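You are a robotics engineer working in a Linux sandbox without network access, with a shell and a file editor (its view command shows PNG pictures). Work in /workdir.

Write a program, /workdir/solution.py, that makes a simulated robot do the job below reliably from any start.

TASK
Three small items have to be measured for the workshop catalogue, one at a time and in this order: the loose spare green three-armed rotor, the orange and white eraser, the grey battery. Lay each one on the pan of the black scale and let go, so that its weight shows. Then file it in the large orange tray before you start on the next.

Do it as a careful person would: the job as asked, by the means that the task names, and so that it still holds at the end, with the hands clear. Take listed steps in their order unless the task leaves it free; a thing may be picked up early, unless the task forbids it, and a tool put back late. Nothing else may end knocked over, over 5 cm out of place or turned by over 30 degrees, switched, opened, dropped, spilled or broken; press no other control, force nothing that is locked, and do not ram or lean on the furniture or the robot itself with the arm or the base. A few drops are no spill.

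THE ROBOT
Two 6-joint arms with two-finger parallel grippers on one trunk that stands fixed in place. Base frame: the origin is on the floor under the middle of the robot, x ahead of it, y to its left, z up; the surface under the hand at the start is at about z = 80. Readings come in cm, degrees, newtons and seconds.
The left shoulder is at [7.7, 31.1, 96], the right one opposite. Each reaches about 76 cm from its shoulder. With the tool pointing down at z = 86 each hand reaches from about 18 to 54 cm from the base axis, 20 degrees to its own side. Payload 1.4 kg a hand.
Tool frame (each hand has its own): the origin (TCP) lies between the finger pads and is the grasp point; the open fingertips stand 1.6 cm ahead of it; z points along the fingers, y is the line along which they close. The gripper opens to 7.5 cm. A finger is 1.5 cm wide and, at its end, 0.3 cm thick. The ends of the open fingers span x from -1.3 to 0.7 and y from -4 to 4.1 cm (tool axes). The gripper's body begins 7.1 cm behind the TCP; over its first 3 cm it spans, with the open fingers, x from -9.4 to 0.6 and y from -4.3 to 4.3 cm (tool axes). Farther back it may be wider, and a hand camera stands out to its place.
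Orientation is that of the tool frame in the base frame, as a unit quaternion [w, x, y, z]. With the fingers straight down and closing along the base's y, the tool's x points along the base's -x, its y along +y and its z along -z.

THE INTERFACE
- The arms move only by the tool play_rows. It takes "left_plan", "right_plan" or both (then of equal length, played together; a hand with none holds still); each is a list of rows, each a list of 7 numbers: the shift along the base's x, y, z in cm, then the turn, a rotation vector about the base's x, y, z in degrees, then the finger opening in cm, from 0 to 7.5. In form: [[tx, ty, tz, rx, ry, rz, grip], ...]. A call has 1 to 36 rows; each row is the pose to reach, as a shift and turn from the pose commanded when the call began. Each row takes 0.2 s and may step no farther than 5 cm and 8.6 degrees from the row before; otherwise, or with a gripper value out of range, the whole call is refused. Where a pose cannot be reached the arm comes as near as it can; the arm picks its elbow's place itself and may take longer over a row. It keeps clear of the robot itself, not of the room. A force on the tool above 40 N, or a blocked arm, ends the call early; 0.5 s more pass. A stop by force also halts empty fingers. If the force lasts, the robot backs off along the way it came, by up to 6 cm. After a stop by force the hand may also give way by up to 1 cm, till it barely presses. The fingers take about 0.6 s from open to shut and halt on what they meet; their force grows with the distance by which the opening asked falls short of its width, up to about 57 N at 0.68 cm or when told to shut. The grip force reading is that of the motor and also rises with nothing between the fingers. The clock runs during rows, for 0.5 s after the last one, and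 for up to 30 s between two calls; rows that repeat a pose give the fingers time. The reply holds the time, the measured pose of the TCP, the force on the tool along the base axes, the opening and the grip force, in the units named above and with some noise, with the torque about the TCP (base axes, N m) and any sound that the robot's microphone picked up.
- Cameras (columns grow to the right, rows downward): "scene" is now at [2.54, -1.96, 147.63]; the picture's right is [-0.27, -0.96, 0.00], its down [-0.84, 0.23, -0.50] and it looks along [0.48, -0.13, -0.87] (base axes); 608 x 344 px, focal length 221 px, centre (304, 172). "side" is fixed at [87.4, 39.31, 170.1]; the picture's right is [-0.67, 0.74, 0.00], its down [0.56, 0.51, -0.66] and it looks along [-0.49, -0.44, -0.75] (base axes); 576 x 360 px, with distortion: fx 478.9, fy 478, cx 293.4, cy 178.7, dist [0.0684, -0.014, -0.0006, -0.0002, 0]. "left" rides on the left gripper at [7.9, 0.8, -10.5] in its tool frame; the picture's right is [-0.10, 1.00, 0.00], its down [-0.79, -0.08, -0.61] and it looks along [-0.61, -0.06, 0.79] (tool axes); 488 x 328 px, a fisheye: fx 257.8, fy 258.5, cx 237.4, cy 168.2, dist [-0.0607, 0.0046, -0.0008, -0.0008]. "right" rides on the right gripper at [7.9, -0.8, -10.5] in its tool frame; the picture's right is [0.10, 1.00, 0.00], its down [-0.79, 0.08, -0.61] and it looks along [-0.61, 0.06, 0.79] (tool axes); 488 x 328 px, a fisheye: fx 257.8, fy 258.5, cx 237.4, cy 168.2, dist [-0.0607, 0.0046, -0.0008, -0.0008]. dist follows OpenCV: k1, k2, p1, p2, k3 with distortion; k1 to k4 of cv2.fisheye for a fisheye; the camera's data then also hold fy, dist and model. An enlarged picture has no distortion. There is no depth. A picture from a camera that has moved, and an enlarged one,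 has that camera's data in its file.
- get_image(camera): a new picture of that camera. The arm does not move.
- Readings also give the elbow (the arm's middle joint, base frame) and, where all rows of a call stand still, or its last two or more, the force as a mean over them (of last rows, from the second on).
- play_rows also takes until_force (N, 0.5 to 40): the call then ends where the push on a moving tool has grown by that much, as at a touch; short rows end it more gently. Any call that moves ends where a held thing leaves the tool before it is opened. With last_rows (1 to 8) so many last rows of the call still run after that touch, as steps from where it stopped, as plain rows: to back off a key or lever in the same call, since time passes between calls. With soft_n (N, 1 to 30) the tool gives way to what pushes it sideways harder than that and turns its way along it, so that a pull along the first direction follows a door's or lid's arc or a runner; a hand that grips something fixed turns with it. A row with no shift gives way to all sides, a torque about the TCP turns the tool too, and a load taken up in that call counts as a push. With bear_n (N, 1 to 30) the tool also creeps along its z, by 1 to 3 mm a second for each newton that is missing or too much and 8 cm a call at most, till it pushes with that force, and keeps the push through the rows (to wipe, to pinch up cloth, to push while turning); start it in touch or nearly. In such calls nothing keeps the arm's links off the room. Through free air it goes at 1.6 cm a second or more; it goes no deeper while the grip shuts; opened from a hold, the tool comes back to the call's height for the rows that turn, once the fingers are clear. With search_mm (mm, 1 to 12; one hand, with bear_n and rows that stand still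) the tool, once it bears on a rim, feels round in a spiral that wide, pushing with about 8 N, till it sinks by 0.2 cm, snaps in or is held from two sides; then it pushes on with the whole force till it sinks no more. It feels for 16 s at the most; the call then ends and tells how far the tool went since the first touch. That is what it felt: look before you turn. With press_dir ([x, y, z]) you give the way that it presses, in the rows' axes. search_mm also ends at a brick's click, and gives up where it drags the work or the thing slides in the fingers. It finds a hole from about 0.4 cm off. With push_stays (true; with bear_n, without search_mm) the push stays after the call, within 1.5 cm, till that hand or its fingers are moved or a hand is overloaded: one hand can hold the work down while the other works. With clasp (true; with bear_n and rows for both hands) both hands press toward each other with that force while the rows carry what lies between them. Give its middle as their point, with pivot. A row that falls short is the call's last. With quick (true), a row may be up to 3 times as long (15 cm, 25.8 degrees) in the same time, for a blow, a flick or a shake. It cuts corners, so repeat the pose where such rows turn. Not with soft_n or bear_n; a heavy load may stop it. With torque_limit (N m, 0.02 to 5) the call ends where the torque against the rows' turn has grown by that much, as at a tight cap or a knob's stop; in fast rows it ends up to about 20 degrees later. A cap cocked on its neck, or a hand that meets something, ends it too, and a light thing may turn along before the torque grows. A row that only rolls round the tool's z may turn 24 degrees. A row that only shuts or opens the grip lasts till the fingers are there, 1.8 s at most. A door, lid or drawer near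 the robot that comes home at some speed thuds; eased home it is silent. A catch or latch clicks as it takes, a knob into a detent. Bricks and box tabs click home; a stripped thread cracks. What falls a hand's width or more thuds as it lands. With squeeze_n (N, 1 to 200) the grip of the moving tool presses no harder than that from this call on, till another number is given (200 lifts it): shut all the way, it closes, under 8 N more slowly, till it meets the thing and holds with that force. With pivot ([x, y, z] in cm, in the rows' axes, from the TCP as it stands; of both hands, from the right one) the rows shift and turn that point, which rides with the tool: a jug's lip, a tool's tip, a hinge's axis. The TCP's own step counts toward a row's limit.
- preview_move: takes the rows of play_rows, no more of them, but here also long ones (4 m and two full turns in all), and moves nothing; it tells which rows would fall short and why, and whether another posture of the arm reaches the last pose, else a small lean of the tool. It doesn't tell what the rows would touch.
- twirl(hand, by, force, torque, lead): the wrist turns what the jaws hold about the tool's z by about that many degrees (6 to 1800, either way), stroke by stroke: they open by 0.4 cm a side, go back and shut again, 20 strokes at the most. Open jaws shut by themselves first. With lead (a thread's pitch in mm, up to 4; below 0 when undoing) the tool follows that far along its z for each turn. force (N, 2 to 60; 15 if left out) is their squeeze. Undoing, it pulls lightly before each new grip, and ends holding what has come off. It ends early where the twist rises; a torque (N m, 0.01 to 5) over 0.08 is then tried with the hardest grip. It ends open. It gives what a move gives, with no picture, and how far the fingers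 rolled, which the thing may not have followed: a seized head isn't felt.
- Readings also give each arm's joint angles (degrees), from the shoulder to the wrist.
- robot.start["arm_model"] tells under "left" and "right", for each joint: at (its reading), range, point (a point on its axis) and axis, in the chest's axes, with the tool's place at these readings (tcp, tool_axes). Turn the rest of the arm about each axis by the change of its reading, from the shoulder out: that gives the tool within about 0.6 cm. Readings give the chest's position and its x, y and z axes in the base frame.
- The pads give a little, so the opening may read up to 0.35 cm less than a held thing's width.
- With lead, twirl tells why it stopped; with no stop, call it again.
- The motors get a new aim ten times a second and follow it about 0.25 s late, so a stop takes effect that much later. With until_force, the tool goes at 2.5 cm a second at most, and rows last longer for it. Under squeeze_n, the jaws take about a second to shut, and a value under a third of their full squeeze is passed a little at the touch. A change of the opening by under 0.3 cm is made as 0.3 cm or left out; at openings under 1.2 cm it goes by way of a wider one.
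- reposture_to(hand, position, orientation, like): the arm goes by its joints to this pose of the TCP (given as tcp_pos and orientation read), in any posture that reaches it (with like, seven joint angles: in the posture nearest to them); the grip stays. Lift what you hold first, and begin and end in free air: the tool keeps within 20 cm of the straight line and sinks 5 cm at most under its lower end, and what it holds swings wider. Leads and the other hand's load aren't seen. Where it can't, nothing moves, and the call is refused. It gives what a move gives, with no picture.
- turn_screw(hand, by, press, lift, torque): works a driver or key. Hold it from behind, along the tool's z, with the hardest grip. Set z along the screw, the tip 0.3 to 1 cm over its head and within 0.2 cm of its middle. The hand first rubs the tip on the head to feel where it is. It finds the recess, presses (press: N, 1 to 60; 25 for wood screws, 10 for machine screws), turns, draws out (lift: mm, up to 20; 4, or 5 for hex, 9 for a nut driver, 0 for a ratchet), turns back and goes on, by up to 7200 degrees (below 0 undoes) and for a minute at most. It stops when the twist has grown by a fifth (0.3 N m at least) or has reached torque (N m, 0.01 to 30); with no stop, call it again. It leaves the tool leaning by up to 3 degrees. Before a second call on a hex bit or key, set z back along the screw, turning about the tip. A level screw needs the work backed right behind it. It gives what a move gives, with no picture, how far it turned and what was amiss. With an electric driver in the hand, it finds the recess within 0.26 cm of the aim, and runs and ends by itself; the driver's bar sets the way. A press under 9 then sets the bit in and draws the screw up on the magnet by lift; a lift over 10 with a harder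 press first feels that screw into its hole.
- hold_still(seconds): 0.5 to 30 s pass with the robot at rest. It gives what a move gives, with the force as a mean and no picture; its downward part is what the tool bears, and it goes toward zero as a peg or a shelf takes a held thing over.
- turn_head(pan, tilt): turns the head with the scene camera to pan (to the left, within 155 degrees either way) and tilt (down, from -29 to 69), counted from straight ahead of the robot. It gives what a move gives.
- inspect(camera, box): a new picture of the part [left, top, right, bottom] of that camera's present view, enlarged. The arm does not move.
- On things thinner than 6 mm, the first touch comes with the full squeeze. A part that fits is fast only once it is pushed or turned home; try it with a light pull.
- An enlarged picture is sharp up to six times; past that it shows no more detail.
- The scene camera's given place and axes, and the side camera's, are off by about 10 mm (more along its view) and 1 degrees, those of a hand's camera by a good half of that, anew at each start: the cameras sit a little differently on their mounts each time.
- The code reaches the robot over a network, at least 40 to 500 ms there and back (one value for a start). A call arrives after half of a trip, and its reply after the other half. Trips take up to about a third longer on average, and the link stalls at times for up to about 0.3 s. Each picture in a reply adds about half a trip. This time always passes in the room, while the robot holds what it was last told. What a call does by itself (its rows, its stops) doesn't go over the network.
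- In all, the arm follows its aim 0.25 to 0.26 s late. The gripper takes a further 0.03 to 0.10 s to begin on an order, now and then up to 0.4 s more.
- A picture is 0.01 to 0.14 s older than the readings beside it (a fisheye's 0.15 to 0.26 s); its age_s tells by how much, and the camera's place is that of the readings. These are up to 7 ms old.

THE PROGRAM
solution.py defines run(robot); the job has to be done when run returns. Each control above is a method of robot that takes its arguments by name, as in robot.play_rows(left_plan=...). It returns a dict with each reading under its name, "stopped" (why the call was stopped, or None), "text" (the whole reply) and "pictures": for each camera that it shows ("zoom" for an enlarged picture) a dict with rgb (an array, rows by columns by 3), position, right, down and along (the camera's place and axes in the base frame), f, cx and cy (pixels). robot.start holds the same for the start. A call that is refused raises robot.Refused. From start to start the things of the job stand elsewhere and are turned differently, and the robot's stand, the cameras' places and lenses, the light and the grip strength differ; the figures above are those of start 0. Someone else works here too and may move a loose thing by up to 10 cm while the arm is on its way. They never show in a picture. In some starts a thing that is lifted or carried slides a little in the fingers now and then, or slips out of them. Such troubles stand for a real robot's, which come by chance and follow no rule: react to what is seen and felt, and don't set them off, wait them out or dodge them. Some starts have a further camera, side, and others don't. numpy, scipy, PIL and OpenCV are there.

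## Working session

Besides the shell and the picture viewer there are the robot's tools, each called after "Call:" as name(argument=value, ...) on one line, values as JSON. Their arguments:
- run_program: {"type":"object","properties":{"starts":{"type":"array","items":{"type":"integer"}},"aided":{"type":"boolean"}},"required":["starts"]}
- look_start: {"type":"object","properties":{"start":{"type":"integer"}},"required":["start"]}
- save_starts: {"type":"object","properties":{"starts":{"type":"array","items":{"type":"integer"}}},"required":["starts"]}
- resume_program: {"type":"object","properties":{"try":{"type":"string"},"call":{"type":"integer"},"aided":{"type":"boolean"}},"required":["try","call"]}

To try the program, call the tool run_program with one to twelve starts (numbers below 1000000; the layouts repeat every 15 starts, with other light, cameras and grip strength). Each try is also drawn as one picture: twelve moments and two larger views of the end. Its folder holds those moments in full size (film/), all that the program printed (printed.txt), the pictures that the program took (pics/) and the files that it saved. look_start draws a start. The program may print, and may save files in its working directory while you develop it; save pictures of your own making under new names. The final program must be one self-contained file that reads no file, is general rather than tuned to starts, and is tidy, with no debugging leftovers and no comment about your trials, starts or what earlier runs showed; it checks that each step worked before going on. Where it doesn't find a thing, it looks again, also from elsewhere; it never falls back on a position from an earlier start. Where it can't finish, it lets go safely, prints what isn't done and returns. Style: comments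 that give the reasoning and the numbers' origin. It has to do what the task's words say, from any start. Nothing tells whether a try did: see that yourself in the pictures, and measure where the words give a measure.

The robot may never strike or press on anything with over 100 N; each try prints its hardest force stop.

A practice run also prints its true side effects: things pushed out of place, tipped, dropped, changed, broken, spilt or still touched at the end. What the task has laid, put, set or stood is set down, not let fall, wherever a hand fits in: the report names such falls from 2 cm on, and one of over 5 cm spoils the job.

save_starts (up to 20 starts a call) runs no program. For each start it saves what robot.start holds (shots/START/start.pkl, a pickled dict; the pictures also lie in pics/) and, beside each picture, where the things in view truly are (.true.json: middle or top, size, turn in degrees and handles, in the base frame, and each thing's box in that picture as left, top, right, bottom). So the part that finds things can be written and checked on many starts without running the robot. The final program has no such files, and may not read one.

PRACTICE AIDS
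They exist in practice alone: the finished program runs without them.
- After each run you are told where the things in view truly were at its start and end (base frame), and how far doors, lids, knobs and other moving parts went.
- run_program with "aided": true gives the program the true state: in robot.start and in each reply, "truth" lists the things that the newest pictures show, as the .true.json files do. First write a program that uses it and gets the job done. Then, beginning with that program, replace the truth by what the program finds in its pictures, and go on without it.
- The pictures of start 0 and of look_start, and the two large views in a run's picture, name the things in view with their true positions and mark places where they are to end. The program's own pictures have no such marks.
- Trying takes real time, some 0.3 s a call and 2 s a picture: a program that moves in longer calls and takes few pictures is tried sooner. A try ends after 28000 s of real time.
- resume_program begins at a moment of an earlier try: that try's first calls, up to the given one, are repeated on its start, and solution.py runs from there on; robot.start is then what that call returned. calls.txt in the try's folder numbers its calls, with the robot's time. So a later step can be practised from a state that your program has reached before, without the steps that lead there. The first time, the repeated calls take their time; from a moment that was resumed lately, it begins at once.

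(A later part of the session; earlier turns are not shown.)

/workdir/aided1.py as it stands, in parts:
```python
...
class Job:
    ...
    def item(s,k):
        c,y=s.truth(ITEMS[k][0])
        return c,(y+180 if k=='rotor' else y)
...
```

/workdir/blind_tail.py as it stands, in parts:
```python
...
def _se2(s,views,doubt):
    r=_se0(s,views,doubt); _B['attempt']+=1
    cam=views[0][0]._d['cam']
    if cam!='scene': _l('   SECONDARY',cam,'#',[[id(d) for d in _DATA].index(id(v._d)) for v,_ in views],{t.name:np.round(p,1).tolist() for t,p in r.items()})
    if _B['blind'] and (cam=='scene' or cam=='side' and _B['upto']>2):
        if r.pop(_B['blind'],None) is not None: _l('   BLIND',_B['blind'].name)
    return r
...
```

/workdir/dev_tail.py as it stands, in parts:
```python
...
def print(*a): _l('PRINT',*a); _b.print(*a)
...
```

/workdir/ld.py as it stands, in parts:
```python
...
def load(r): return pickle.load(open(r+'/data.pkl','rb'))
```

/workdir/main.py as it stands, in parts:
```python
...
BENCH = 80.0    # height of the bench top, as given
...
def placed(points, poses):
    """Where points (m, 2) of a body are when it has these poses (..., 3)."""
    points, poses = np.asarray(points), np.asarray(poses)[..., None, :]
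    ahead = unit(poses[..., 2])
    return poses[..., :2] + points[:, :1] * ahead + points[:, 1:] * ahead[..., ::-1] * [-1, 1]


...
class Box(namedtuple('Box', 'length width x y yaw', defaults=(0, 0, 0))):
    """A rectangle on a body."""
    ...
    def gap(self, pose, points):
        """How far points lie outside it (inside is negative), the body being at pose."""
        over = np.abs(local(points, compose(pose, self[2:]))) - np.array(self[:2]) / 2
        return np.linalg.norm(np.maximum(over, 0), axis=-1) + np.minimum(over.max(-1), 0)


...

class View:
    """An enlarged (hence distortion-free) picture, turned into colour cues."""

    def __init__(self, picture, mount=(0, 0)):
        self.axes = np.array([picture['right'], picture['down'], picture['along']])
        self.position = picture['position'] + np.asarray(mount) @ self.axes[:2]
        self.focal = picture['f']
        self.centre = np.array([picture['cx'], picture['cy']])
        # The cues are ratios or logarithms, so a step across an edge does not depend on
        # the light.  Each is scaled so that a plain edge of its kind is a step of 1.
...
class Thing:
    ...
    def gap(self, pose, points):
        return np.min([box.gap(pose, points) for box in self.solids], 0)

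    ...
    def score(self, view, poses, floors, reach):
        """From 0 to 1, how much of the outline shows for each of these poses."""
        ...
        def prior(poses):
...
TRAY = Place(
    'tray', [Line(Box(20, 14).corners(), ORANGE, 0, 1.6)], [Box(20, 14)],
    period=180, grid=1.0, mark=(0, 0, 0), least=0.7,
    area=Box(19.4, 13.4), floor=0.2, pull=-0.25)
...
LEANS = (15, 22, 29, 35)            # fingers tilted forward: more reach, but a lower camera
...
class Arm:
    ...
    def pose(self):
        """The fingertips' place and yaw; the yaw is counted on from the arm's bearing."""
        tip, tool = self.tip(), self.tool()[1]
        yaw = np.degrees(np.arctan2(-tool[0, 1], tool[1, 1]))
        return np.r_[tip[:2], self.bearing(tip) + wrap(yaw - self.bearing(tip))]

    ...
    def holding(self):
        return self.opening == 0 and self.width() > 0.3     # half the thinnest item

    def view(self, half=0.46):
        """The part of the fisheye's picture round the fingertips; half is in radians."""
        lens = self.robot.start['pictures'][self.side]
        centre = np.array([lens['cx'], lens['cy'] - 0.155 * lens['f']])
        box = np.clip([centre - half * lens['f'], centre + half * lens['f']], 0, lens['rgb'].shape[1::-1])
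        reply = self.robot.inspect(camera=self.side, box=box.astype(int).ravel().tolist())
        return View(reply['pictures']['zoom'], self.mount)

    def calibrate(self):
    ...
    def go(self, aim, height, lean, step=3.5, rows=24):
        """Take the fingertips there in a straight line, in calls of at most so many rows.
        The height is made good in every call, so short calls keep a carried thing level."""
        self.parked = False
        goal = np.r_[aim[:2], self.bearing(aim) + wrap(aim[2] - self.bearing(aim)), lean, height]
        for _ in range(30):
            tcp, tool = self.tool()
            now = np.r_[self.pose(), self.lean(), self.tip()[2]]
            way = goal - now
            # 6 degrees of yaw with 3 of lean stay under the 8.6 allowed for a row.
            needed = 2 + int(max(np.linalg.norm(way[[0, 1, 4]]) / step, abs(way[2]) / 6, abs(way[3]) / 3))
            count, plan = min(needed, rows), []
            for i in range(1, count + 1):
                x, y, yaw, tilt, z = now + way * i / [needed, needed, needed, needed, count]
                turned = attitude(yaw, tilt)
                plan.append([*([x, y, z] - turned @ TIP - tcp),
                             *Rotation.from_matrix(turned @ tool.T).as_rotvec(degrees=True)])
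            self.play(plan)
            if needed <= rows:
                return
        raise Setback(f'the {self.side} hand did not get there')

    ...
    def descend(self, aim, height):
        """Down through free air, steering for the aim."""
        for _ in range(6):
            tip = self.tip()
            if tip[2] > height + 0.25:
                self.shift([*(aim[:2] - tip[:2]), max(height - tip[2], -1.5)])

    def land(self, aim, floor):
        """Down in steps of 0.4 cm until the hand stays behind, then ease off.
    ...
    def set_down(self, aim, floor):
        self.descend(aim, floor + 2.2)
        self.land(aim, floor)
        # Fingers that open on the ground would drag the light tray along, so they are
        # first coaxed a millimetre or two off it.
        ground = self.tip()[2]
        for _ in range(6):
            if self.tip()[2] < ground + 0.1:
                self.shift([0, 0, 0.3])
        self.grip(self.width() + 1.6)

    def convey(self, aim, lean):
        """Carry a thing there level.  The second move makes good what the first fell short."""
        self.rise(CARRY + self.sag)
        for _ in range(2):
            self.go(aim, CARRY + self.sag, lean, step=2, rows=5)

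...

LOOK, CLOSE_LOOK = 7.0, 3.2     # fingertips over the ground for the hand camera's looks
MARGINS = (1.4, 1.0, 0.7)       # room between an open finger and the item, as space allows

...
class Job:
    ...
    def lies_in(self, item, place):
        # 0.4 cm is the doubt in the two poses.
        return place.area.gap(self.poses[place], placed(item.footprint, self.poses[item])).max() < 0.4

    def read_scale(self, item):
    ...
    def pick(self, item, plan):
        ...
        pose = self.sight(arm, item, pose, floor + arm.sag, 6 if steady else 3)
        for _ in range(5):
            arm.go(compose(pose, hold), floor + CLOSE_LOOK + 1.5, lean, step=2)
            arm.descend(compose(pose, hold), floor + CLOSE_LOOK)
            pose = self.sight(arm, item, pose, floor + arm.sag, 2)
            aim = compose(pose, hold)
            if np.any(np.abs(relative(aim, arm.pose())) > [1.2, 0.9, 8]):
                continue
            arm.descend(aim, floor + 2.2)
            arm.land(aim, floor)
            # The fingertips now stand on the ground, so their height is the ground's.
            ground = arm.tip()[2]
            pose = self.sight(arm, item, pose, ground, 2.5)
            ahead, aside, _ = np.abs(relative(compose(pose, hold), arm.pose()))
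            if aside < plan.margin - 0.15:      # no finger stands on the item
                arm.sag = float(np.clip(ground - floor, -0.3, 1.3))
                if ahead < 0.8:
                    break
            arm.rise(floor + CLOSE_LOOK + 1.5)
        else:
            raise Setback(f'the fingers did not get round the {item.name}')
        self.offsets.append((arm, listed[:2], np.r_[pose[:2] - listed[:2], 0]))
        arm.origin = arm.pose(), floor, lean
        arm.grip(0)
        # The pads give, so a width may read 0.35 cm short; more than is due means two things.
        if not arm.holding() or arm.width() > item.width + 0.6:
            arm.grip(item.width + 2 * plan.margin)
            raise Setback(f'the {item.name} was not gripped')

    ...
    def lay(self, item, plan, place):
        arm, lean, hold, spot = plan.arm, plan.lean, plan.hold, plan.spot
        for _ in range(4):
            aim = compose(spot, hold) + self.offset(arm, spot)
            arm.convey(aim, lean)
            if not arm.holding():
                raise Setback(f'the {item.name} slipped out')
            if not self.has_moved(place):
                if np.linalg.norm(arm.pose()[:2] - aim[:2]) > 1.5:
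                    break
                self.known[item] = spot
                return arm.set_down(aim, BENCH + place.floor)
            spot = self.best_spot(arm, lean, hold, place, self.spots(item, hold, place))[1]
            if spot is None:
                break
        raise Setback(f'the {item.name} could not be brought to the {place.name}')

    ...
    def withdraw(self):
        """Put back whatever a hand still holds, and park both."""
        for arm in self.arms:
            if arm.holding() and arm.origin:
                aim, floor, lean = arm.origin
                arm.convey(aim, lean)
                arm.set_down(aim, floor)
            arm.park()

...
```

Call:
run_program(starts=[45,48,51,57], aided=true)

```text
start 45: the program ran to its end; ended at 565 s after 352 calls; force stops 0; side effects: none; picture: runs/011_start45/film.png
truly, at the start (base frame, cm): spare printed rotor without magnets middle [53.2, 11.9, 80.5], turned -97.0 degrees; bench scale pan top [47.3, -6.1, 81.8], turned -90.0 degrees; orange block tray top [49.5, -35.0, 80.2], turned -133.0 degrees; eraser middle [34.3, 11.1, 80.6], turned 98.0 degrees; grey battery middle [34.7, 18.5, 80.5], turned 41.0 degrees; bench scale tare button middle [36.9, -11.6, 81.9], slid to -0.0 (shut 0.0, open 0.2); bench scale middle [45.5, -6.1, 80.9], turned -90.0 degrees; orange block tray middle [49.5, -35.0, 80.8], turned -133.0 degrees; pencil middle [57.8, 49.5, 80.4], turned -85.0 degrees; yellow release key middle [68.6, -6.1, 83.8], slid to -0.0 (shut 0.0, open 0.5); green lever middle [70.0, -25.0, 85.8], turned to -0.0 degrees (shut 0.0, open 360.0); medium rail middle [70.0, -16.0, 81.8], turned -90.0 degrees; blue ball middle [64.3, 4.4, 81.1], turned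 -90.0 degrees; ball lift middle [70.0, -25.1, 85.6], turned -90.0 degrees; start tile middle [70.0, -7.0, 82.5], turned -90.0 degrees; green ball middle [63.8, 6.9, 81.1], turned -90.0 degrees
truly, at the end (base frame, cm): spare printed rotor without magnets middle [46.3, -37.2, 80.7], turned 107.0 degrees; bench scale pan top [47.3, -6.1, 81.8], turned -90.0 degrees; orange block tray top [49.5, -35.0, 80.2], turned -133.0 degrees; eraser middle [51.3, -29.1, 80.8], turned 168.0 degrees; grey battery middle [52.3, -32.6, 80.7], turned 3.0 degrees; orange block tray middle [49.5, -35.0, 80.8], turned -133.0 degrees; pencil middle [57.8, 49.5, 80.4], turned -85.0 degrees; bench scale tare button middle [36.9, -11.6, 81.9], slid to -0.0 (shut 0.0, open 0.2)
truly, parts that move: bench scale tare button slides from 0 (shut) to 2 (open) mm: -0 at the start, -0 to -0 on the way, -0 at the end; yellow release key slides from 0 (shut) to 5 (open) mm: -0 at the start, -0 to -0 on the way, -0 at the end; green lever turns from 0 (shut) to 360 (open) degrees: -0 at the start, -0 to -0 on the way, -0 at the end
Looking again: the eraser is gone from under the hand.
All three items are weighed and filed.

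start 48: the program ran to its end; ended at 523 s after 354 calls; force stops 0; side effects: none; picture: runs/011_start48/film.png
truly, at the start (base frame, cm): spare printed rotor without magnets middle [38.5, 23.1, 80.5], turned -26.0 degrees; bench scale pan top [39.0, 5.0, 81.8], turned -90.0 degrees; orange block tray top [41.1, -29.0, 80.2], turned -105.0 degrees; eraser middle [31.2, 22.0, 80.6], turned -90.0 degrees; grey battery middle [29.4, 33.0, 80.5], turned -110.0 degrees; bench scale tare button middle [28.6, -0.5, 81.9], slid to -0.0 (shut 0.0, open 0.2); bench scale middle [37.2, 5.0, 80.9], turned -90.0 degrees; green ball middle [55.5, 18.0, 81.1], turned -90.0 degrees; orange battery middle [54.4, 32.3, 80.7], turned -86.0 degrees; blue ball middle [56.0, 15.5, 81.1], turned -90.0 degrees; yellow battery tray middle [56.2, 30.0, 80.5], turned -84.0 degrees; wooden ball dish middle [57.2, 17.0, 81.1], turned -90.0 degrees; orange battery middle [57.5, 32.3, 80.7], turned -98.0 degrees; orange block tray middle [41.1, -29.0, 80.8], turned -105.0 degrees; battery tester middle [68.2, 26.7, 80.8], turned -82.0 degrees; start tile middle [65.0, -2.0, 82.5], turned -90.0 degrees
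truly, at the end (base frame, cm): spare printed rotor without magnets middle [42.9, -34.3, 80.7], turned -137.0 degrees; bench scale pan top [39.0, 5.0, 81.8], turned -90.0 degrees; orange block tray top [41.1, -29.0, 80.2], turned -105.0 degrees; eraser middle [43.1, -25.7, 80.8], turned -17.0 degrees; grey battery middle [38.3, -30.8, 80.7], turned 179.0 degrees; pencil middle [52.8, 54.5, 80.4], turned -85.0 degrees; orange block tray middle [41.1, -29.0, 80.8], turned -105.0 degrees; orange battery middle [54.4, 32.3, 80.7], turned -86.0 degrees; red release key middle [63.1, -57.1, 83.3], slid to -0.0 (shut 0.0, open 0.5); orange battery middle [57.5, 32.3, 80.7], turned -98.0 degrees; yellow battery tray middle [56.2, 30.0, 80.5], turned -84.0 degrees; catch tile middle [65.0, -44.0, 88.6], turned -90.0 degrees; riser block middle [65.0, -44.0, 87.6], turned -30.0 degrees; riser block middle [65.0, -44.0, 86.6], turned -90.0 degrees; riser block middle [65.0, -44.0, 85.6], turned -90.0 degrees; riser block middle [65.0, -44.0, 84.6], turned -90.0 degrees
truly, parts that move: bench scale tare button slides from 0 (shut) to 2 (open) mm: -0 at the start, -0 to -0 on the way, -0 at the end; red release key slides from 0 (shut) to 5 (open) mm: -0 at the start, -0 to -0 on the way, -0 at the end; green lever turns from 0 (shut) to 360 (open) degrees: -0 at the start, -0 to -0 on the way, -0 at the end; yellow release key slides from 0 (shut) to 5 (open) mm: -0 at the start, -0 to -0 on the way, -0 at the end
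Looking again: the eraser is gone from under the hand.
All three items are weighed and filed.

start 51: the program ran to its end; ended at 569 s after 371 calls; force stops 0; side effects: none; picture: runs/011_start51/film.png
truly, at the start (base frame, cm): spare printed rotor without magnets middle [41.9, 17.3, 80.5], turned -100.0 degrees; bench scale pan top [37.3, -6.2, 81.8], turned -90.0 degrees; orange block tray top [38.4, -37.0, 80.2], turned -18.0 degrees; eraser middle [26.2, 18.4, 80.6], turned -92.0 degrees; grey battery middle [34.0, 24.5, 80.5], turned 133.0 degrees; bench scale tare button middle [26.9, -11.7, 81.9], slid to -0.0 (shut 0.0, open 0.2); bench scale middle [35.5, -6.2, 80.9], turned -90.0 degrees; orange block tray middle [38.4, -37.0, 80.8], turned -18.0 degrees; yellow release key middle [58.6, -6.1, 83.8], slid to -0.0 (shut 0.0, open 0.5); orange battery middle [52.7, 21.1, 80.7], turned -86.0 degrees; medium rail middle [60.0, -16.0, 81.8], turned -90.0 degrees; start tile middle [60.0, -7.0, 82.5], turned -90.0 degrees; green lever middle [60.0, -25.0, 85.8], turned to -0.0 degrees (shut 0.0, open 360.0); blue ball middle [54.3, 4.3, 81.1], turned -90.0 degrees; yellow battery tray middle [54.5, 18.8, 80.5], turned -84.0 degrees; riser block middle [60.0, -7.0, 80.6], turned -150.0 degrees
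truly, at the end (base frame, cm): spare printed rotor without magnets middle [42.4, -39.9, 80.7], turned 109.0 degrees; bench scale pan top [37.3, -6.2, 81.8], turned -90.0 degrees; orange block tray top [38.4, -37.0, 80.2], turned -18.0 degrees; eraser middle [34.4, -33.3, 80.8], turned 169.0 degrees; grey battery middle [32.7, -36.0, 80.7], turned 169.0 degrees; orange block tray middle [38.4, -37.0, 80.8], turned -18.0 degrees; pencil middle [47.8, 49.5, 80.4], turned -85.0 degrees; catch tile middle [60.0, -49.0, 88.6], turned -90.0 degrees; riser block middle [60.0, -49.0, 87.6], turned -30.0 degrees; riser block middle [60.0, -49.0, 86.6], turned -90.0 degrees; riser block middle [60.0, -49.0, 85.6], turned -90.0 degrees; riser block middle [60.0, -49.0, 84.6], turned -90.0 degrees; riser block middle [60.0, -49.0, 83.6], turned -30.0 degrees; riser block middle [60.0, -49.0, 82.6], turned -30.0 degrees; riser block middle [60.0, -49.0, 81.6], turned 90.0 degrees; long rail middle [60.0, -37.0, 89.1], turned -90.0 degrees
truly, parts that move: bench scale tare button slides from 0 (shut) to 2 (open) mm: -0 at the start, -0 to -0 on the way, -0 at the end; yellow release key slides from 0 (shut) to 5 (open) mm: -0 at the start, -0 to -0 on the way, -0 at the end; green lever turns from 0 (shut) to 360 (open) degrees: -0 at the start, -0 to -0 on the way, -0 at the end; red release key slides from 0 (shut) to 5 (open) mm: -0 at the start, -0 to -0 on the way, -0 at the end; test key slides from 0 (shut) to 3 (open) mm: -0 at the start, -0 to -0 on the way, -0 at the end
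Looking again: the rotor is gone from under the hand.
All three items are weighed and filed.

start 57: the program ran to its end; ended at 593 s after 356 calls; force stops 0; side effects: none; picture: runs/011_start57/film.png
truly, at the start (base frame, cm): spare printed rotor without magnets middle [45.1, 25.6, 80.5], turned -5.0 degrees; bench scale pan top [45.1, 0.0, 81.8], turned -90.0 degrees; orange block tray top [32.3, -19.3, 80.2], turned 7.0 degrees; eraser middle [36.0, 23.9, 80.6], turned 33.0 degrees; grey battery middle [39.2, 38.3, 80.5], turned 100.0 degrees; bench scale tare button middle [34.7, -5.5, 81.9], slid to -0.0 (shut 0.0, open 0.2); orange block tray middle [32.3, -19.3, 80.8], turned 7.0 degrees; bench scale middle [43.3, 0.0, 80.9], turned -90.0 degrees; pencil middle [47.8, 49.5, 80.4], turned -85.0 degrees; orange battery middle [60.5, 27.3, 80.7], turned -86.0 degrees; yellow battery tray middle [62.3, 25.0, 80.5], turned -84.0 degrees; orange battery middle [63.6, 27.3, 80.7], turned -98.0 degrees; yellow release key middle [58.6, -6.1, 83.8], slid to -0.0 (shut 0.0, open 0.5); start tile middle [60.0, -7.0, 82.5], turned -90.0 degrees; green ball middle [61.6, 13.0, 81.1], turned -90.0 degrees; riser block middle [60.0, -7.0, 80.6], turned -150.0 degrees
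truly, at the end (base frame, cm): spare printed rotor without magnets middle [36.4, -18.3, 80.7], turned -104.0 degrees; bench scale pan top [45.1, 0.0, 81.8], turned -90.0 degrees; orange block tray top [32.3, -19.3, 80.2], turned 7.0 degrees; eraser middle [28.1, -18.8, 80.8], turned 31.0 degrees; grey battery middle [30.5, -22.6, 80.7], turned 1.0 degrees; pencil middle [47.8, 49.5, 80.4], turned -85.0 degrees; catch tile middle [60.0, -49.0, 88.6], turned -90.0 degrees; riser block middle [60.0, -49.0, 87.6], turned -30.0 degrees; riser block middle [60.0, -49.0, 86.6], turned -90.0 degrees; riser block middle [60.0, -49.0, 85.6], turned -90.0 degrees; riser block middle [60.0, -49.0, 84.6], turned -90.0 degrees; riser block middle [60.0, -49.0, 83.6], turned -30.0 degrees; orange block tray middle [32.3, -19.3, 80.8], turned 7.0 degrees; riser block middle [60.0, -49.0, 82.6], turned -30.0 degrees; riser block middle [60.0, -49.0, 81.6], turned 90.0 degrees; long rail middle [60.0, -37.0, 89.1], turned -90.0 degrees
truly, parts that move: bench scale tare button slides from 0 (shut) to 2 (open) mm: -0 at the start, -0 to -0 on the way, -0 at the end; yellow release key slides from 0 (shut) to 5 (open) mm: -0 at the start, -0 to -0 on the way, -0 at the end; green lever turns from 0 (shut) to 360 (open) degrees: -0 at the start, -0 to -0 on the way, -0 at the end; red release key slides from 0 (shut) to 5 (open) mm: -0 at the start, -0 to -0 on the way, -0 at the end; test key slides from 0 (shut) to 3 (open) mm: -0 at the start, -0 to -0 on the way, -0 at the end
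Looking again: the eraser is gone from under the hand.
All three items are weighed and filed.
```

```bash
cd /workdir && for s in 45 48 51 57; do echo "== $s"; grep -h "SECOND\|PLAN\|PRINT" runs/011_start$s/log.txt | cut -c1-215 | sed 's/cost.*//; s/SECONDARY//'; done; grep -h -B5 "gone" runs/011_*/log.txt | grep "find\|gone" | cut -c1-150; ls shots/3/pics; python3 -c "
import pickle
print([i for i in range(20) if 'side' in pickle.load(open('shots/%d/start.pkl'%i,'rb'))['pictures']])"
```

```text
== 45
  25.3 PLAN 0.4s rotor scale 
  81.9     side # [16, 17, 18] {'scale': [46.2, -6.1, -0.0], 'tray': [50.6, -34.9, 46.7], 'rotor': [46.7, -5.4, 14.4]}
 114.0     left # [19, 20] {'scale': [45.6, -7.4, 361.3], 'rotor': [46.6, -6.4, 15.2], 'eraser': [34.3, 10.6, 98.5], 'battery': [35.1, 17.6, 40.1]}
 114.0 PLAN 0.4s rotor tray 
 169.3     side # [32, 33, 34] {'scale': [46.4, -6.2, 0.1], 'tray': [50.6, -35.0, 46.9], 'rotor': [47.1, -36.2, 47.9]}
 202.2     left # [35, 36] {'scale': [45.5, -7.2, 361.3], 'eraser': [34.1, 10.6, 98.8], 'battery': [35.1, 17.7, 40.5]}
 215.4     right # [37, 38] {'tray': [48.9, -33.8, 40.1], 'rotor': [49.2, -36.9, 43.1]}
 215.4 PLAN 0.7s eraser scale 
 229.5 PRINT Looking again: the eraser is gone from under the hand.
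 236.2     side # [47, 48, 49] {'scale': [46.4, -6.2, 0.2], 'tray': [50.7, -34.9, 46.7], 'rotor': [47.1, -36.2, 47.7]}
 269.5     left # [50, 51] {'scale': [45.6, -7.3, 1.7], 'eraser': [40.9, 10.5, 92.3], 'battery': [35.1, 17.7, 40.3]}
 269.5 PLAN 0.8s eraser scale 
 328.6 PLAN 0.5s eraser tray 
 387.7 PLAN 0.6s battery scale 
 445.6     side # [78, 79, 80] {'scale': [46.4, -6.2, -0.1], 'tray': [50.7, -34.9, 46.8], 'rotor': [47.1, -36.3, 47.4], 'eraser': [52.3, -29.1, 168.8], 'battery': [47.4, -4.7, 0.4]}
 445.6 PLAN 0.4s battery tray 
 518.4     side # [92, 93, 94] {'scale': [46.4, -6.2, 0.1], 'tray': [50.6, -35.0, 46.6], 'rotor': [47.0, -36.3, 48.6], 'eraser': [52.3, -29.1, 168.6], 'battery': [53.0, -32.5, 4.5]}
 552.7     left # [95, 96] {'scale': [45.4, -7.2, 1.2]}
 565.3     right # [97, 98] {'tray': [48.8, -33.9, 39.9], 'rotor': [45.0, -35.1, 42.6], 'eraser': [51.4, -28.7, 163.3], 'battery': [52.2, -32.1, -0.8]}
 565.3 PRINT All three items are weighed and filed.
== 48
  23.1 PLAN 0.4s rotor scale 
  78.4 PLAN 0.6s rotor tray 
 138.7     side # [23, 24, 25] {'tray': [40.2, -29.8, 74.7], 'rotor': [41.5, -35.8, 43.3], 'eraser': [30.2, 21.7, 268.6]}
 167.0     left # [26, 27] {'scale': [37.3, 4.7, 0.5], 'eraser': [31.5, 21.6, 270.5], 'battery': [29.5, 32.8, 70.9]}
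 179.5     right # [28, 29] {'scale': [37.5, 3.2, 356.8], 'tray': [42.5, -29.2, 77.0], 'rotor': [42.4, -34.5, 43.7]}
 179.5 PLAN 0.4s eraser scale 
 193.6 PRINT Looking again: the eraser is gone from under the hand.
 201.0 PLAN 0.4s eraser scale 
 260.0 PLAN 1.2s eraser tray 
 323.3     side # [53, 54, 55] {'tray': [40.2, -29.8, 74.9], 'rotor': [41.5, -35.8, 43.2], 'eraser': [42.1, -26.4, 342.1]}
 352.4     left # [56, 57] {'scale': [37.3, 4.7, 0.4], 'battery': [29.5, 32.9, 70.9]}
 364.6     right # [58, 59] {'scale': [37.6, 2.9, 357.7], 'tray': [42.4, -29.2, 77.1], 'rotor': [42.4, -34.6, 44.2], 'eraser': [43.9, -25.6, 342.9]}
 364.6 PLAN 0.3s battery scale 
 419.6 PLAN 1.4s battery tray 
 480.1     side # [78, 79, 80] {'tray': [40.2, -29.8, 74.7], 'rotor': [41.6, -35.8, 43.3], 'eraser': [42.1, -26.4, 342.2], 'battery': [37.3, -31.7, -0.9]}
 510.6     left # [81, 82] {'scale': [37.4, 4.7, 0.4]}
 523.1     right # [83, 84] {'scale': [37.5, 3.0, -2.4], 'tray': [42.4, -29.2, 77.2], 'rotor': [42.4, -34.5, 44.2], 'eraser': [43.9, -25.6, 343.2], 'battery': [39.7, -31.0, 3.4]}
 523.1 PRINT All three items are weighed and filed.
== 51
  22.4     side # [8, 9, 10] {'scale': [34.6, -5.7, -0.4], 'tray': [37.3, -36.6, 161.6], 'rotor': [41.0, 17.2, 79.9], 'eraser': [25.3, 19.1, 265.7], 'battery': [33.1, 25.4, 132.6]}
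  53.5     left # [11, 12] {'scale': [36.8, -7.5, -0.8], 'rotor': [43.0, 17.5, 80.3], 'eraser': [27.2, 17.2, 269.5], 'battery': [35.2, 25.1, 134.5]}
  53.5 PLAN 0.3s rotor scale 
 107.0     side # [23, 24, 25] {'scale': [34.6, -5.7, 359.7], 'tray': [37.3, -36.6, 161.5], 'rotor': [36.0, -6.2, 12.9], 'eraser': [25.3, 19.1, 266.3], 'battery': [33.1, 25.4, 132.3]}
 107.0 PLAN 0.4s rotor tray 
 137.4 PRINT Looking again: the rotor is gone from under the hand.
 142.8     side # [35, 36, 37] {'scale': [34.7, -5.7, -0.5], 'tray': [37.3, -36.6, 161.7], 'rotor': [29.7, -2.5, 8.7], 'eraser': [25.3, 19.2, 266.4], 'battery': [33.1, 25.4, 132.7]}
 173.9     left # [38, 39] {'scale': [37.0, -7.4, -0.7], 'rotor': [32.3, -4.4, 10.9], 'eraser': [27.2, 17.2, 269.7], 'battery': [35.3, 25.0, 133.6]}
 173.9 PLAN 0.4s rotor tray 
 227.6     side # [50, 51, 52] {'scale': [34.5, -5.7, -0.6], 'tray': [37.3, -36.6, 161.6], 'rotor': [41.1, -38.9, 48.6], 'eraser': [25.3, 19.1, 266.5], 'battery': [33.1, 25.4, 132.3]}
 259.1     left # [53, 54] {'scale': [36.8, -7.6, -1.2], 'eraser': [27.2, 17.2, 269.7], 'battery': [35.2, 25.0, 134.3]}
 259.1 PLAN 0.6s eraser scale 
 316.4     side # [66, 67, 68] {'scale': [34.6, -5.7, -0.5], 'tray': [37.3, -36.6, 161.5], 'rotor': [41.1, -38.9, 48.7], 'eraser': [35.4, -6.3, 183.0], 'battery': [33.1, 25.4, 132.2]}
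 348.2     left # [69, 70] {'scale': [36.8, -7.5, -1.2], 'eraser': [37.7, -8.1, 182.8], 'battery': [35.2, 25.1, 134.5]}
 348.2 PLAN 0.2s eraser tray 
 399.5 PLAN 0.3s battery scale 
 454.4     side # [89, 90, 91] {'scale': [34.6, -5.7, -0.3], 'tray': [37.3, -36.6, 161.5], 'rotor': [41.1, -38.9, 48.6], 'eraser': [33.4, -33.0, 168.8], 'battery': [36.1, -7.1, -0.1]}
 486.5     left # [92, 93] {'scale': [36.9, -7.6, -1.4], 'battery': [39.0, -9.0, 0.4]}
 486.5 PLAN 0.2s battery tray 
 537.9     side # [105, 106, 107] {'scale': [34.5, -5.7, 359.3], 'tray': [37.3, -36.6, 161.5], 'rotor': [41.1, -38.9, 48.7], 'eraser': [33.4, -33.0, 169.6], 'battery': [31.5, -35.6, 168.7]}
 569.3     left # [108, 109] {'scale': [36.9, -7.5, -0.6]}
 569.3 PRINT All three items are weighed and filed.
== 57
  27.4     side # [9, 10, 11] {'scale': [42.7, -0.1, 0.0], 'tray': [32.1, -19.2, 7.9], 'rotor': [45.0, 25.3, 55.5], 'eraser': [35.2, 23.6, 35.9], 'battery': [38.3, 38.1, 101.7]}
  60.1     left # [12, 13] {'scale': [45.0, -1.1, 3.1], 'rotor': [47.4, 26.0, 59.0], 'eraser': [37.5, 24.0, 35.6], 'battery': [39.9, 38.5, 103.7]}
  60.1 PLAN 0.3s rotor scale 
 114.8     side # [24, 25, 26] {'scale': [42.7, -0.1, -0.2], 'tray': [32.1, -19.2, 8.0], 'rotor': [44.4, 0.7, 26.2], 'eraser': [35.2, 23.6, 35.5], 'battery': [38.2, 38.1, 100.1]}
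 147.0     left # [27, 28] {'scale': [45.0, -1.1, 3.6], 'rotor': [47.3, -0.1, 30.1], 'eraser': [37.5, 24.0, 35.9], 'battery': [39.9, 38.5, 104.1]}
 147.0 PLAN 0.5s rotor tray 
 207.1     side # [40, 41, 42] {'scale': [42.7, -0.1, -0.1], 'tray': [32.1, -19.2, 8.1], 'rotor': [35.8, -18.9, 76.2], 'eraser': [35.2, 23.6, 35.7], 'battery': [38.3, 38.1, 101.5]}
 239.8     left # [43, 44] {'scale': [46.1, 0.6, 5.0], 'eraser': [37.5, 24.0, 35.6], 'battery': [39.9, 38.6, 104.6]}
 252.5     right # [45, 46] {'scale': [43.1, -0.1, -1.5], 'tray': [31.9, -19.2, 6.4], 'rotor': [36.2, -19.0, 74.7]}
 252.5 PLAN 0.4s eraser scale 
 265.2 PRINT Looking again: the eraser is gone from under the hand.
 270.6     side # [55, 56, 57] {'scale': [42.7, -0.1, -0.2], 'tray': [32.1, -19.2, 8.2], 'rotor': [35.8, -18.9, 76.6], 'eraser': [42.8, 18.7, 50.2], 'battery': [38.3, 38.1, 101.5]}
 303.0     left # [58, 59] {'scale': [45.0, -1.1, 3.6], 'eraser': [43.9, 18.2, 51.6], 'battery': [38.0, 36.8, 105.1]}
 303.0 PLAN 0.6s eraser scale 
 357.7     side # [70, 71, 72] {'scale': [42.8, -0.1, 360.0], 'tray': [32.1, -19.2, 7.9], 'rotor': [35.8, -18.9, 76.8], 'eraser': [44.3, -0.3, -3.4], 'battery': [38.3, 38.1, 101.5]}
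 357.7 PLAN 0.8s eraser tray 
 437.2     side # [84, 85, 86] {'scale': [42.7, -0.1, 0.0], 'tray': [32.1, -19.2, 8.2], 'rotor': [35.8, -18.9, 76.8], 'eraser': [27.7, -18.8, 32.9], 'battery': [38.3, 38.1, 101.5]}
 437.2 PLAN 0.3s battery scale 
 513.3 PLAN 0.9s battery tray 
 576.0     side # [105, 106, 107] {'scale': [42.7, -0.1, 0.0], 'tray': [32.1, -19.2, 8.0], 'rotor': [35.9, -18.9, 76.9], 'eraser': [27.7, -18.8, 33.0], 'battery': [30.1, -22.3, 1.7]}
 576.0 PRINT All three items are weighed and filed.
 226.8    find eraser right #39 0.9 [33.97, 13.42, 95.54] d [-0.61, 1.46, -2.17]
 229.5    find eraser right #40 0.59 [31.82, 14.96, 103.93] d [-2.15, 1.54, 8.39]
 229.5 PRINT Looking again: the eraser is gone from under the hand.
 191.1    find eraser left #30 1.18 [30.95, 21.95, 268.23] d [-0.05, 0.35, -2.1]
 193.6    find eraser left #31 0.62 [27.04, 26.0, 263.72] d [-3.91, 4.04, -4.51]
 193.6 PRINT Looking again: the eraser is gone from under the hand.
 107.0    find display scene #26 1.18 [26.77, -5.85, 0.12] d [0.12, -0.01, 0.27]
 134.9    find rotor right #27 1.18 [37.16, -6.48, 9.65] d [-0.0, 2.74, -3.23]
 137.4    find rotor right #28 0.0 None d None
 137.4 PRINT Looking again: the rotor is gone from under the hand.
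 262.3    find eraser left #47 1.1 [36.56, 23.58, 34.07] d [0.44, 0.01, -1.26]
 265.2    find eraser left #48 0.0 None d None
 265.2 PRINT Looking again: the eraser is gone from under the hand.
000_left.json
000_left.png
000_left.true.json
000_right.json
000_right.png
000_right.true.json
000_scene.json
000_scene.png
000_scene.true.json
000_side.json
000_side.png
000_side.true.json
[0, 1, 2, 3, 4, 5, 6, 7, 8, 9, 10, 11, 12, 13, 14, 15, 16, 17, 18, 19]
```

```bash
cd /workdir && cat > cl.py <<'E'
# true clearances of each item right after it was laid (first survey after a release)
import sys,glob,pickle,numpy as np,main as M
N={'spare printed rotor without magnets':M.ROTOR,'eraser':M.ERASER,'grey battery':M.BATTERY}
W=[];P=[];G=[]
for f in sorted(sum([glob.glob('runs/%s_*/data.pkl'%a) for a in sys.argv[1:]],[])):
    D=pickle.load(open(f,'rb')); seen={}; pan={}
    for x in D:
        if x['cam']!='scene' or not x['truth']: continue
        T={}
        for t in x['truth']:
            if t['name'] in N: T[N[t['name']]]=np.r_[t['centre'][:2],t['yaw'],t['centre'][2]]
            if t['name']=='orange block tray': T[M.TRAY]=np.r_[(t.get('centre') or t['top'])[:2],t['yaw']]
            if t['name']=='bench scale pan': T['pan']=np.r_[t['top'][:2],t['yaw']+90]
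        for it in M.ITEMS:
            if it not in T: continue
            pts=M.placed(it.footprint,T[it][:3])
            if 'pan' in T and 82.2<T[it][3]<82.5 and it not in pan: pan[it]=-M.Box(14,14.6).gap(T['pan'],pts).max()
            if M.TRAY in T and 80.65<T[it][3]<82.2 and it not in seen and M.TRAY.gap(T[M.TRAY],T[it][:2])<0:
                seen[it]=(-M.TRAY.area.gap(T[M.TRAY],pts).max(),min([o.gap(T[o][:3],pts).min() for o in seen if o in T] or [9]))
    print('%-12s'%f.split('/')[1],'pan',' '.join('%.1f'%v for v in pan.values()),' wall',' '.join('%.1f'%v[0] for v in seen.values()),' others',' '.join('%.1f'%v[1] for v in list(seen.values())[1:]))
E
python3 cl.py 008 009 010 011
```

```text
008_start0   pan 2.1 2.7 4.0  wall 2.0 1.0 4.1  others 4.7 0.1
008_start10  pan 3.0 3.4 4.3  wall 3.3 1.2 4.1  others 2.9 0.9
008_start12  pan 3.2 3.4 4.5  wall 1.9 1.9 2.7  others 3.1 -0.0
008_start13  pan 2.7 3.3 4.5  wall 2.4 3.2 1.7  others 4.5 0.1
008_start4   pan 2.5 3.3 4.3  wall 0.8 3.2 1.3  others 1.2 2.2
008_start7   pan 2.7 3.5 4.6  wall 1.1 3.3 0.9  others 2.3 -0.2
009_start16  pan 2.7 3.8 4.4  wall 2.0 2.2 2.1  others 2.3 2.9
009_start17  pan 2.1 3.0 3.6  wall 2.3 2.1 3.7  others 3.7 -0.3
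009_start18  pan 3.0 3.4 3.6  wall 1.4 2.3 2.1  others 4.5 1.3
009_start20  pan 3.0 3.7 4.0  wall 3.0 1.3 3.8  others 5.1 -0.0
009_start21  pan 1.7 3.6 4.4  wall 1.2 2.3 3.1  others 3.5 -0.1
009_start23  pan 3.2 3.4 4.6  wall 2.3 2.5 3.3  others 3.1 0.3
009_start24  pan 3.2 3.8 4.7  wall 1.3 2.7 3.7  others 4.9 0.2
009_start26  pan 2.3 3.7 4.6  wall 0.8 3.1 3.8  others 2.7 -0.3
009_start29  pan 3.1 3.5 4.0  wall 1.2 2.6 2.5  others 1.5 -0.2
010_start31  pan 1.0 3.0 0.7  wall 0.6 3.0 2.4  others 2.5 2.1
010_start32  pan 2.2 2.6 3.2  wall 1.0 3.1 2.9  others 2.3 -0.3
010_start37  pan 2.4 3.5 4.7  wall 2.9 0.8 -0.7  others 2.0 0.6
010_start40  pan 3.2 3.2 4.7  wall 1.0 1.9 3.2  others 3.2 0.1
010_start43  pan 3.0 3.3 4.2  wall 2.2 3.1 2.1  others 4.2 -0.0
010_start44  pan 3.2 3.7 4.1  wall 0.6 1.8 3.4  others 1.5 0.2
011_start45  pan 2.7 3.2 4.4  wall 2.2 0.8 4.1  others 4.7 1.2
011_start48  pan 3.0 3.8 4.4  wall -0.2 2.5 2.2  others 3.8 1.3
011_start51  pan 3.7 2.7 4.6  wall 1.2 1.5 1.7  others 3.9 1.4
011_start57  pan 2.4 3.8 4.8  wall 1.8 2.3 2.9  others 3.0 1.9
```

```bash
cd /workdir && sed -i "s/np.r_\[t\['centre'\]\[:2\],t\['yaw'\],t\['centre'\]\[2\]\]/np.r_[t['centre'][:2],t['yaw']+60*(N[t['name']] is M.ROTOR),t['centre'][2]]/" cl.py && python3 cl.py 008 009 010 011
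```

```text
008_start0   pan 2.9 2.7 4.0  wall 2.9 1.0 4.1  others 4.5 0.1
008_start10  pan 2.5 3.4 4.3  wall 2.4 1.2 4.1  others 3.6 0.9
008_start12  pan 3.1 3.4 4.5  wall 3.0 1.9 2.7  others 2.2 1.0
008_start13  pan 3.0 3.3 4.5  wall 2.5 3.2 1.7  others 4.5 2.1
008_start4   pan 2.6 3.3 4.3  wall 1.9 3.2 1.3  others 2.7 2.2
008_start7   pan 2.7 3.5 4.6  wall 1.2 3.3 0.9  others 1.4 2.3
009_start16  pan 3.7 3.8 4.4  wall 2.6 2.2 2.1  others 2.3 2.4
009_start17  pan 2.8 3.0 3.6  wall 3.5 2.1 3.7  others 2.1 1.1
009_start18  pan 3.0 3.4 3.6  wall 2.3 2.3 2.1  others 3.8 2.0
009_start20  pan 2.8 3.7 4.0  wall 3.3 1.3 3.8  others 3.1 -0.0
009_start21  pan 2.5 3.6 4.4  wall 2.1 2.3 3.1  others 2.4 1.0
009_start23  pan 2.6 3.4 4.6  wall 2.4 2.5 3.3  others 1.1 1.0
009_start24  pan 2.1 3.8 4.7  wall 1.4 2.7 3.7  others 2.4 1.3
009_start26  pan 1.5 3.7 4.6  wall 1.1 3.1 3.8  others 1.6 1.4
009_start29  pan 3.3 3.5 4.0  wall 1.7 2.6 2.5  others 2.0 0.7
010_start31  pan 2.0 3.0 0.7  wall 1.3 3.0 2.4  others 3.4 0.8
010_start32  pan 2.8 2.6 3.2  wall 1.2 3.1 2.9  others 2.9 0.7
010_start37  pan 2.4 3.5 4.7  wall 2.7 0.8 -0.7  others 0.1 0.6
010_start40  pan 2.7 3.2 4.7  wall 2.5 1.9 3.2  others 3.2 1.8
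010_start43  pan 3.3 3.3 4.2  wall 2.3 3.1 2.1  others 4.2 1.7
010_start44  pan 2.4 3.7 4.1  wall -0.7 1.8 3.4  others 2.4 0.2
011_start45  pan 3.5 3.2 4.4  wall 2.5 0.8 4.1  others 4.5 1.2
011_start48  pan 3.0 3.8 4.4  wall 1.3 2.5 2.2  others 3.8 1.6
011_start51  pan 2.8 2.7 4.6  wall 2.0 1.5 1.7  others 4.2 1.4
011_start57  pan 3.1 3.8 4.8  wall 2.6 2.3 2.9  others 1.6 1.9
```

```bash
cd /workdir && python3 - <<'E'
s=open('main.py').read()
def rep(a,b,n=1):
    global s
    assert s.count(a)==n,(s.count(a),a)
    s=s.replace(a,b)
rep("""        self.descend(aim, floor + 2.2)
        self.land(aim, floor)
        # Fingers""","""        self.land(aim, floor)
        # Fingers""")
rep("""                return arm.set_down(aim, BENCH + place.floor)
""","""                arm.descend(aim, BENCH + place.floor + FEEL)
                return arm.set_down(aim, BENCH + place.floor)
""")
rep("arm.descend(aim, floor + 2.2)","arm.descend(aim, floor + FEEL)")
rep("""LOOK, CLOSE_LOOK = 7.0, 3.2     # fingertips over the ground for the hand camera's looks
""","""# Heights of the fingertips over the ground.  They may hang 1.3 cm lower than they are read.
LOOK, CLOSE_LOOK = 7.0, 3.2     # for the hand camera's looks; the second just clears an item
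FEEL = 2.2                      # from here on the hand feels its way down
""")
rep("""        \"\"\"Put back whatever a hand still holds, and park both.\"\"\"
        for arm in self.arms:
            if arm.holding() and arm.origin:
                aim, floor, lean = arm.origin
                arm.convey(aim, lean)
                arm.set_down(aim, floor)
""","""        \"\"\"Put down whatever a hand still holds, and park both.\"\"\"
        for arm in self.arms:
            if arm.holding():
                # Back where it came from, or, if that has failed once, where the hand is.
                origin, arm.origin = arm.origin, None
                if origin:
                    arm.convey(*origin)
                arm.set_down(arm.pose(), BENCH)
""")
rep("arm.origin = arm.pose(), floor, lean","arm.origin = arm.pose(), lean")
open('main.py','w').write(s)
E
awk 'length>100 {print FILENAME": "FNR": "$0}' main.py
```

```text
main.py: 205:         scores = np.concatenate([self.score(view, poses, floor(poses[:, :2]), self.grid) + prior(poses)
main.py: 347:         self.limits = np.array(model['range'])[joints].T + [[5, 5, 20, 4, 5, 8], [-5, -5, -5, -4, -5, -8]]
main.py: 406:         return np.array(self.reading[self.side + '_tcp_pos']), Rotation.from_quat([x, y, z, w]).as_matrix()
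main.py: 432:         box = np.clip([centre - half * lens['f'], centre + half * lens['f']], 0, lens['rgb'].shape[1::-1])
main.py: 480:             needed = 2 + int(max(np.linalg.norm(way[[0, 1, 4]]) / step, abs(way[2]) / 6, abs(way[3]) / 3))
main.py: 550:             self.go(np.array([26, 52 * self.outward, 20 * self.outward]), BENCH + 16, LEANS[0], step=4)
main.py: 588:         ray = np.array([lens['right'], lens['down'], lens['along']]) @ (np.r_[point[:2], height] - lens['position'])
main.py: 627:             # Each camera is off by its own few centimetres; things that two of them see tell by how much.
main.py: 639:         return place.area.gap(self.poses[place], placed(item.footprint, self.poses[item])).max() < 0.4
```

```bash
cd /workdir && python3 - <<'E'
s=open('main.py').read()
def rep(a,b,n=1):
    global s
    assert s.count(a)==n,(s.count(a),a)
    s=s.replace(a,b)
rep("""        scores = np.concatenate([self.score(view, poses, floor(poses[:, :2]), self.grid) + prior(poses)
                                 for poses in turned])
        poses, results = np.concatenate(turned), []
""","""        scores = [self.score(view, poses, floor(poses[:, :2]), self.grid) for poses in turned]
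        poses, results = np.concatenate(turned), []
        scores = np.concatenate(scores) + prior(poses)
        # The grid is too coarse to rank close rivals, so the six best places are refined.
""")
rep("""        self.limits = np.array(model['range'])[joints].T + [[5, 5, 20, 4, 5, 8], [-5, -5, -5, -4, -5, -8]]
""","""        spare = [[5, 5, 20, 4, 5, 8], [-5, -5, -5, -4, -5, -8]]
        self.limits = np.array(model['range'])[joints].T + spare
""")
rep("""        return np.array(self.reading[self.side + '_tcp_pos']), Rotation.from_quat([x, y, z, w]).as_matrix()
""","""        tcp = np.array(self.reading[self.side + '_tcp_pos'])
        return tcp, Rotation.from_quat([x, y, z, w]).as_matrix()
""")
rep("""        centre = np.array([lens['cx'], lens['cy'] - 0.155 * lens['f']])
        box = np.clip([centre - half * lens['f'], centre + half * lens['f']], 0, lens['rgb'].shape[1::-1])
        reply = self.robot.inspect(camera=self.side, box=box.astype(int).ravel().tolist())
        return View(reply['pictures']['zoom'], self.mount)
""","""        # The fingertips are 0.08 over the lens's axis, and the ground ahead lies beyond them.
        centre = [lens['cx'], lens['cy'] - 0.155 * lens['f']]
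        return View(enlarge(self.robot, self.side, centre, half * lens['f']), self.mount)
""")
rep("""        ray = np.array([lens['right'], lens['down'], lens['along']]) @ (np.r_[point[:2], height] - lens['position'])
        size = np.array(lens['rgb'].shape[1::-1])
        centre = [lens['cx'], lens['cy']] + lens['f'] * ray[:2] / ray[2]
        extent = lens['f'] * half / ray[2] * size / size[0]
        box = np.clip([centre - extent, centre + extent], 0, size).astype(int)
        return View(self.robot.inspect(camera=camera, box=box.ravel().tolist())['pictures']['zoom'])
""","""        axes = np.array([lens['right'], lens['down'], lens['along']])
        ray = axes @ (np.r_[point[:2], height] - lens['position'])
        centre = [lens['cx'], lens['cy']] + lens['f'] * ray[:2] / ray[2]
        rows, columns = lens['rgb'].shape[:2]
        extent = lens['f'] * half / ray[2] * np.array([1, rows / columns])
        return View(enlarge(self.robot, camera, centre, extent))
""")
rep("""class View:
""","""def enlarge(robot, camera, centre, extent):
    \"\"\"A new picture of the pixels within extent of centre.\"\"\"
    size = robot.start['pictures'][camera]['rgb'].shape[1::-1]
    box = np.clip([np.subtract(centre, extent), np.add(centre, extent)], 0, size).astype(int)
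    return robot.inspect(camera=camera, box=box.ravel().tolist())['pictures']['zoom']


class View:
""")
rep("""            needed = 2 + int(max(np.linalg.norm(way[[0, 1, 4]]) / step, abs(way[2]) / 6, abs(way[3]) / 3))
""","""            length = np.linalg.norm(way[[0, 1, 4]])
            needed = 2 + int(max(length / step, abs(way[2]) / 6, abs(way[3]) / 3))
""")
rep("""            # 6 degrees of yaw with 3 of lean stay under the 8.6 allowed for a row.
            length = np.linalg.norm(way[[0, 1, 4]])
""","""            length = np.linalg.norm(way[[0, 1, 4]])
            # 6 degrees of yaw with 3 of lean stay under the 8.6 allowed for a row.
""")
rep("""            self.go(np.array([26, 52 * self.outward, 20 * self.outward]), BENCH + 16, LEANS[0], step=4)
""","""            aim = np.array([26, 52 * self.outward, 20 * self.outward])
            self.go(aim, BENCH + 16, LEANS[0], step=4)
""")
rep("""            # Each camera is off by its own few centimetres; things that two of them see tell by how much.
""","""            # Each camera is off by a few centimetres; what two of them see tells by how much.
""")
rep("""        # 0.4 cm is the doubt in the two poses.
        return place.area.gap(self.poses[place], placed(item.footprint, self.poses[item])).max() < 0.4
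""","""        points = placed(item.footprint, self.poses[item])
        return place.area.gap(self.poses[place], points).max() < 0.4    # the doubt in the poses
""")
open('main.py','w').write(s)
E
awk 'length>100 {print FILENAME": "FNR": "$0}' main.py; python3 -c "
import numpy as np
c=np.array([7.9,.8,-10.5]); r=np.array([-.1,1,0]); d=np.array([-.79,-.08,-.61]); a=np.array([-.61,-.06,.79])
v=np.array([-.1,0,1.6])-c; print(v@r/(v@a), v@d/(v@a))"; python3 -m pyflakes main.py 2>&1 | head; sed -n 560,680p main.py
```

```text
0.0 -0.06882032166770204
python3.13: No module named pyflakes
            aim = np.array([26, 52 * self.outward, 20 * self.outward])
            self.go(aim, BENCH + 16, LEANS[0], step=4)
            self.parked = True


# ---------------------------------------------------------------- the job

# Heights of the fingertips over the ground.  They may hang 1.3 cm lower than they are read.
LOOK, CLOSE_LOOK = 7.0, 3.2     # for the hand camera's looks; the second just clears an item
FEEL = 2.2                      # from here on the hand feels its way down
MARGINS = (1.4, 1.0, 0.7)       # room between an open finger and the item, as space allows

Plan = namedtuple('Plan', 'cost arm lean hold margin spot')


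def finger_marks(item, hold, margin):
    """Points, in the item's frame, on the ground that the fingers need."""
    out = item.width / 2 + np.linspace(0.3, margin + 0.5, 4)
    return placed([(x, side * y) for x in (-0.6, 0.6) for side in (-1, 1) for y in out], hold)


class Job:
    def __init__(self, robot):
        self.robot = robot
        self.arms = [Arm(robot, 'left'), Arm(robot, 'right')]
        self.cameras = {}       # the last whole picture of each camera that stands still
        self.poses = {}         # what the last survey found, as the head camera places it
        self.known = {}         # where each thing was last seen or left
        self.tried = {}         # where each item lay when a hand last went for it
        self.misses = Counter()     # failed tries, by item and hold
        self.unread = Counter()     # how often each item lay on the pan with no weight to be read
        self.offsets = []       # (arm, place, where that arm finds what the head sees there)
        self.weighed, self.filed = set(), set()

    # Looking

    def zoom(self, camera, point, height, half):
        """A view of `half` cm to either side of a point."""
        lens = self.cameras[camera]
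        axes = np.array([lens['right'], lens['down'], lens['along']])
        ray = axes @ (np.r_[point[:2], height] - lens['position'])
        centre = [lens['cx'], lens['cy']] + lens['f'] * ray[:2] / ray[2]
        rows, columns = lens['rgb'].shape[:2]
        extent = lens['f'] * half / ray[2] * np.array([1, rows / columns])
        return View(enlarge(self.robot, camera, centre, extent))

    def viewpoints(self):
        """Sets of views of the bench, each with its middle; later ones only on demand."""
        tiles = [np.array([40, y]) for y in (27, -5, -36)]    # overlapping by a tray's length
        for camera in ('scene', 'scene', 'side'):
            if camera in self.cameras:
                yield [(self.zoom(camera, tile, BENCH, 37), tile) for tile in tiles]
        for arm in self.arms:
            views = []
            for y in (35, 10):
                arm.go(np.array([36, y * arm.outward, 0]), BENCH + 15, LEANS[0])
                views.append((arm.view(half=0.8), np.array([42, y * arm.outward])))
            arm.park()
            yield views

    def search(self, views, doubt):
        seen = {}
        for thing in (SCALE, TRAY) + ITEMS:
            floor = (lambda points: floor_under(points, seen)) if thing in ITEMS else flat(BENCH)
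            decoy = compose(seen[SCALE], LOGO) if thing is BATTERY and SCALE in seen else None
            score, pose = max((thing.find(view, middle, 30, floor, self.known.get(thing), decoy)
                               for view, middle in views), key=lambda result: result[0])
            if score >= thing.least + doubt:
                seen[thing] = pose
        return seen

    def survey(self):
        """Find the scale, the tray and the item whose turn it is, and the others if they show."""
        needed = [SCALE, TRAY] + [item for item in ITEMS if item not in self.filed][:1]
        self.poses = found = {}
        for attempt, views in enumerate(self.viewpoints()):
            # The side and hand cameras see more that looks alike, so more is asked of them.
            seen = self.search(views, doubt=0 if attempt < 2 else 0.1)
            # Each camera is off by a few centimetres; what two of them see tells by how much.
            shifts = [found[thing][:2] - seen[thing][:2] for thing in seen if thing in found]
            for thing in seen:
                found.setdefault(thing, seen[thing] + [*np.median(shifts or [(0, 0)], 0), 0])
            missing = [thing.name for thing in needed if thing not in found]
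            if not missing:
                self.known.update(found)
                return
        raise Setback('cannot find the ' + ' or the '.join(missing))

    def lies_in(self, item, place):
        points = placed(item.footprint, self.poses[item])
        return place.area.gap(self.poses[place], points).max() < 0.4    # the doubt in the poses

    def read_scale(self, item):
        """Note the item as weighed if the display shows a weight."""
        scale = self.poses[SCALE]
        view = self.zoom('scene', compose(scale, READOUT[2:]), BENCH + SCALE.floor, 15)
        if not shows_weight(view, scale):
            self.unread[item] += 1
            if self.unread[item] < 3:
                return
            # Laying it a fourth time would not help against glare on the display.
            print(f'Not checked: the {item.name} lies free on the pan, but no weight can be read.')
        self.weighed.add(item)

    def next_move(self):
        """The first item that is not yet weighed and filed, and where it has to go."""
        for item in ITEMS:
            if item not in self.poses:
                if item in self.filed:      # the tray's near wall can hide it
                    continue
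                self.survey()
            if item not in self.weighed and self.lies_in(item, SCALE):
                self.read_scale(item)
            if item not in self.weighed:
                return item, SCALE
            if not self.lies_in(item, TRAY):
                self.filed.discard(item)
                return item, TRAY
            self.filed.add(item)
        return None
```

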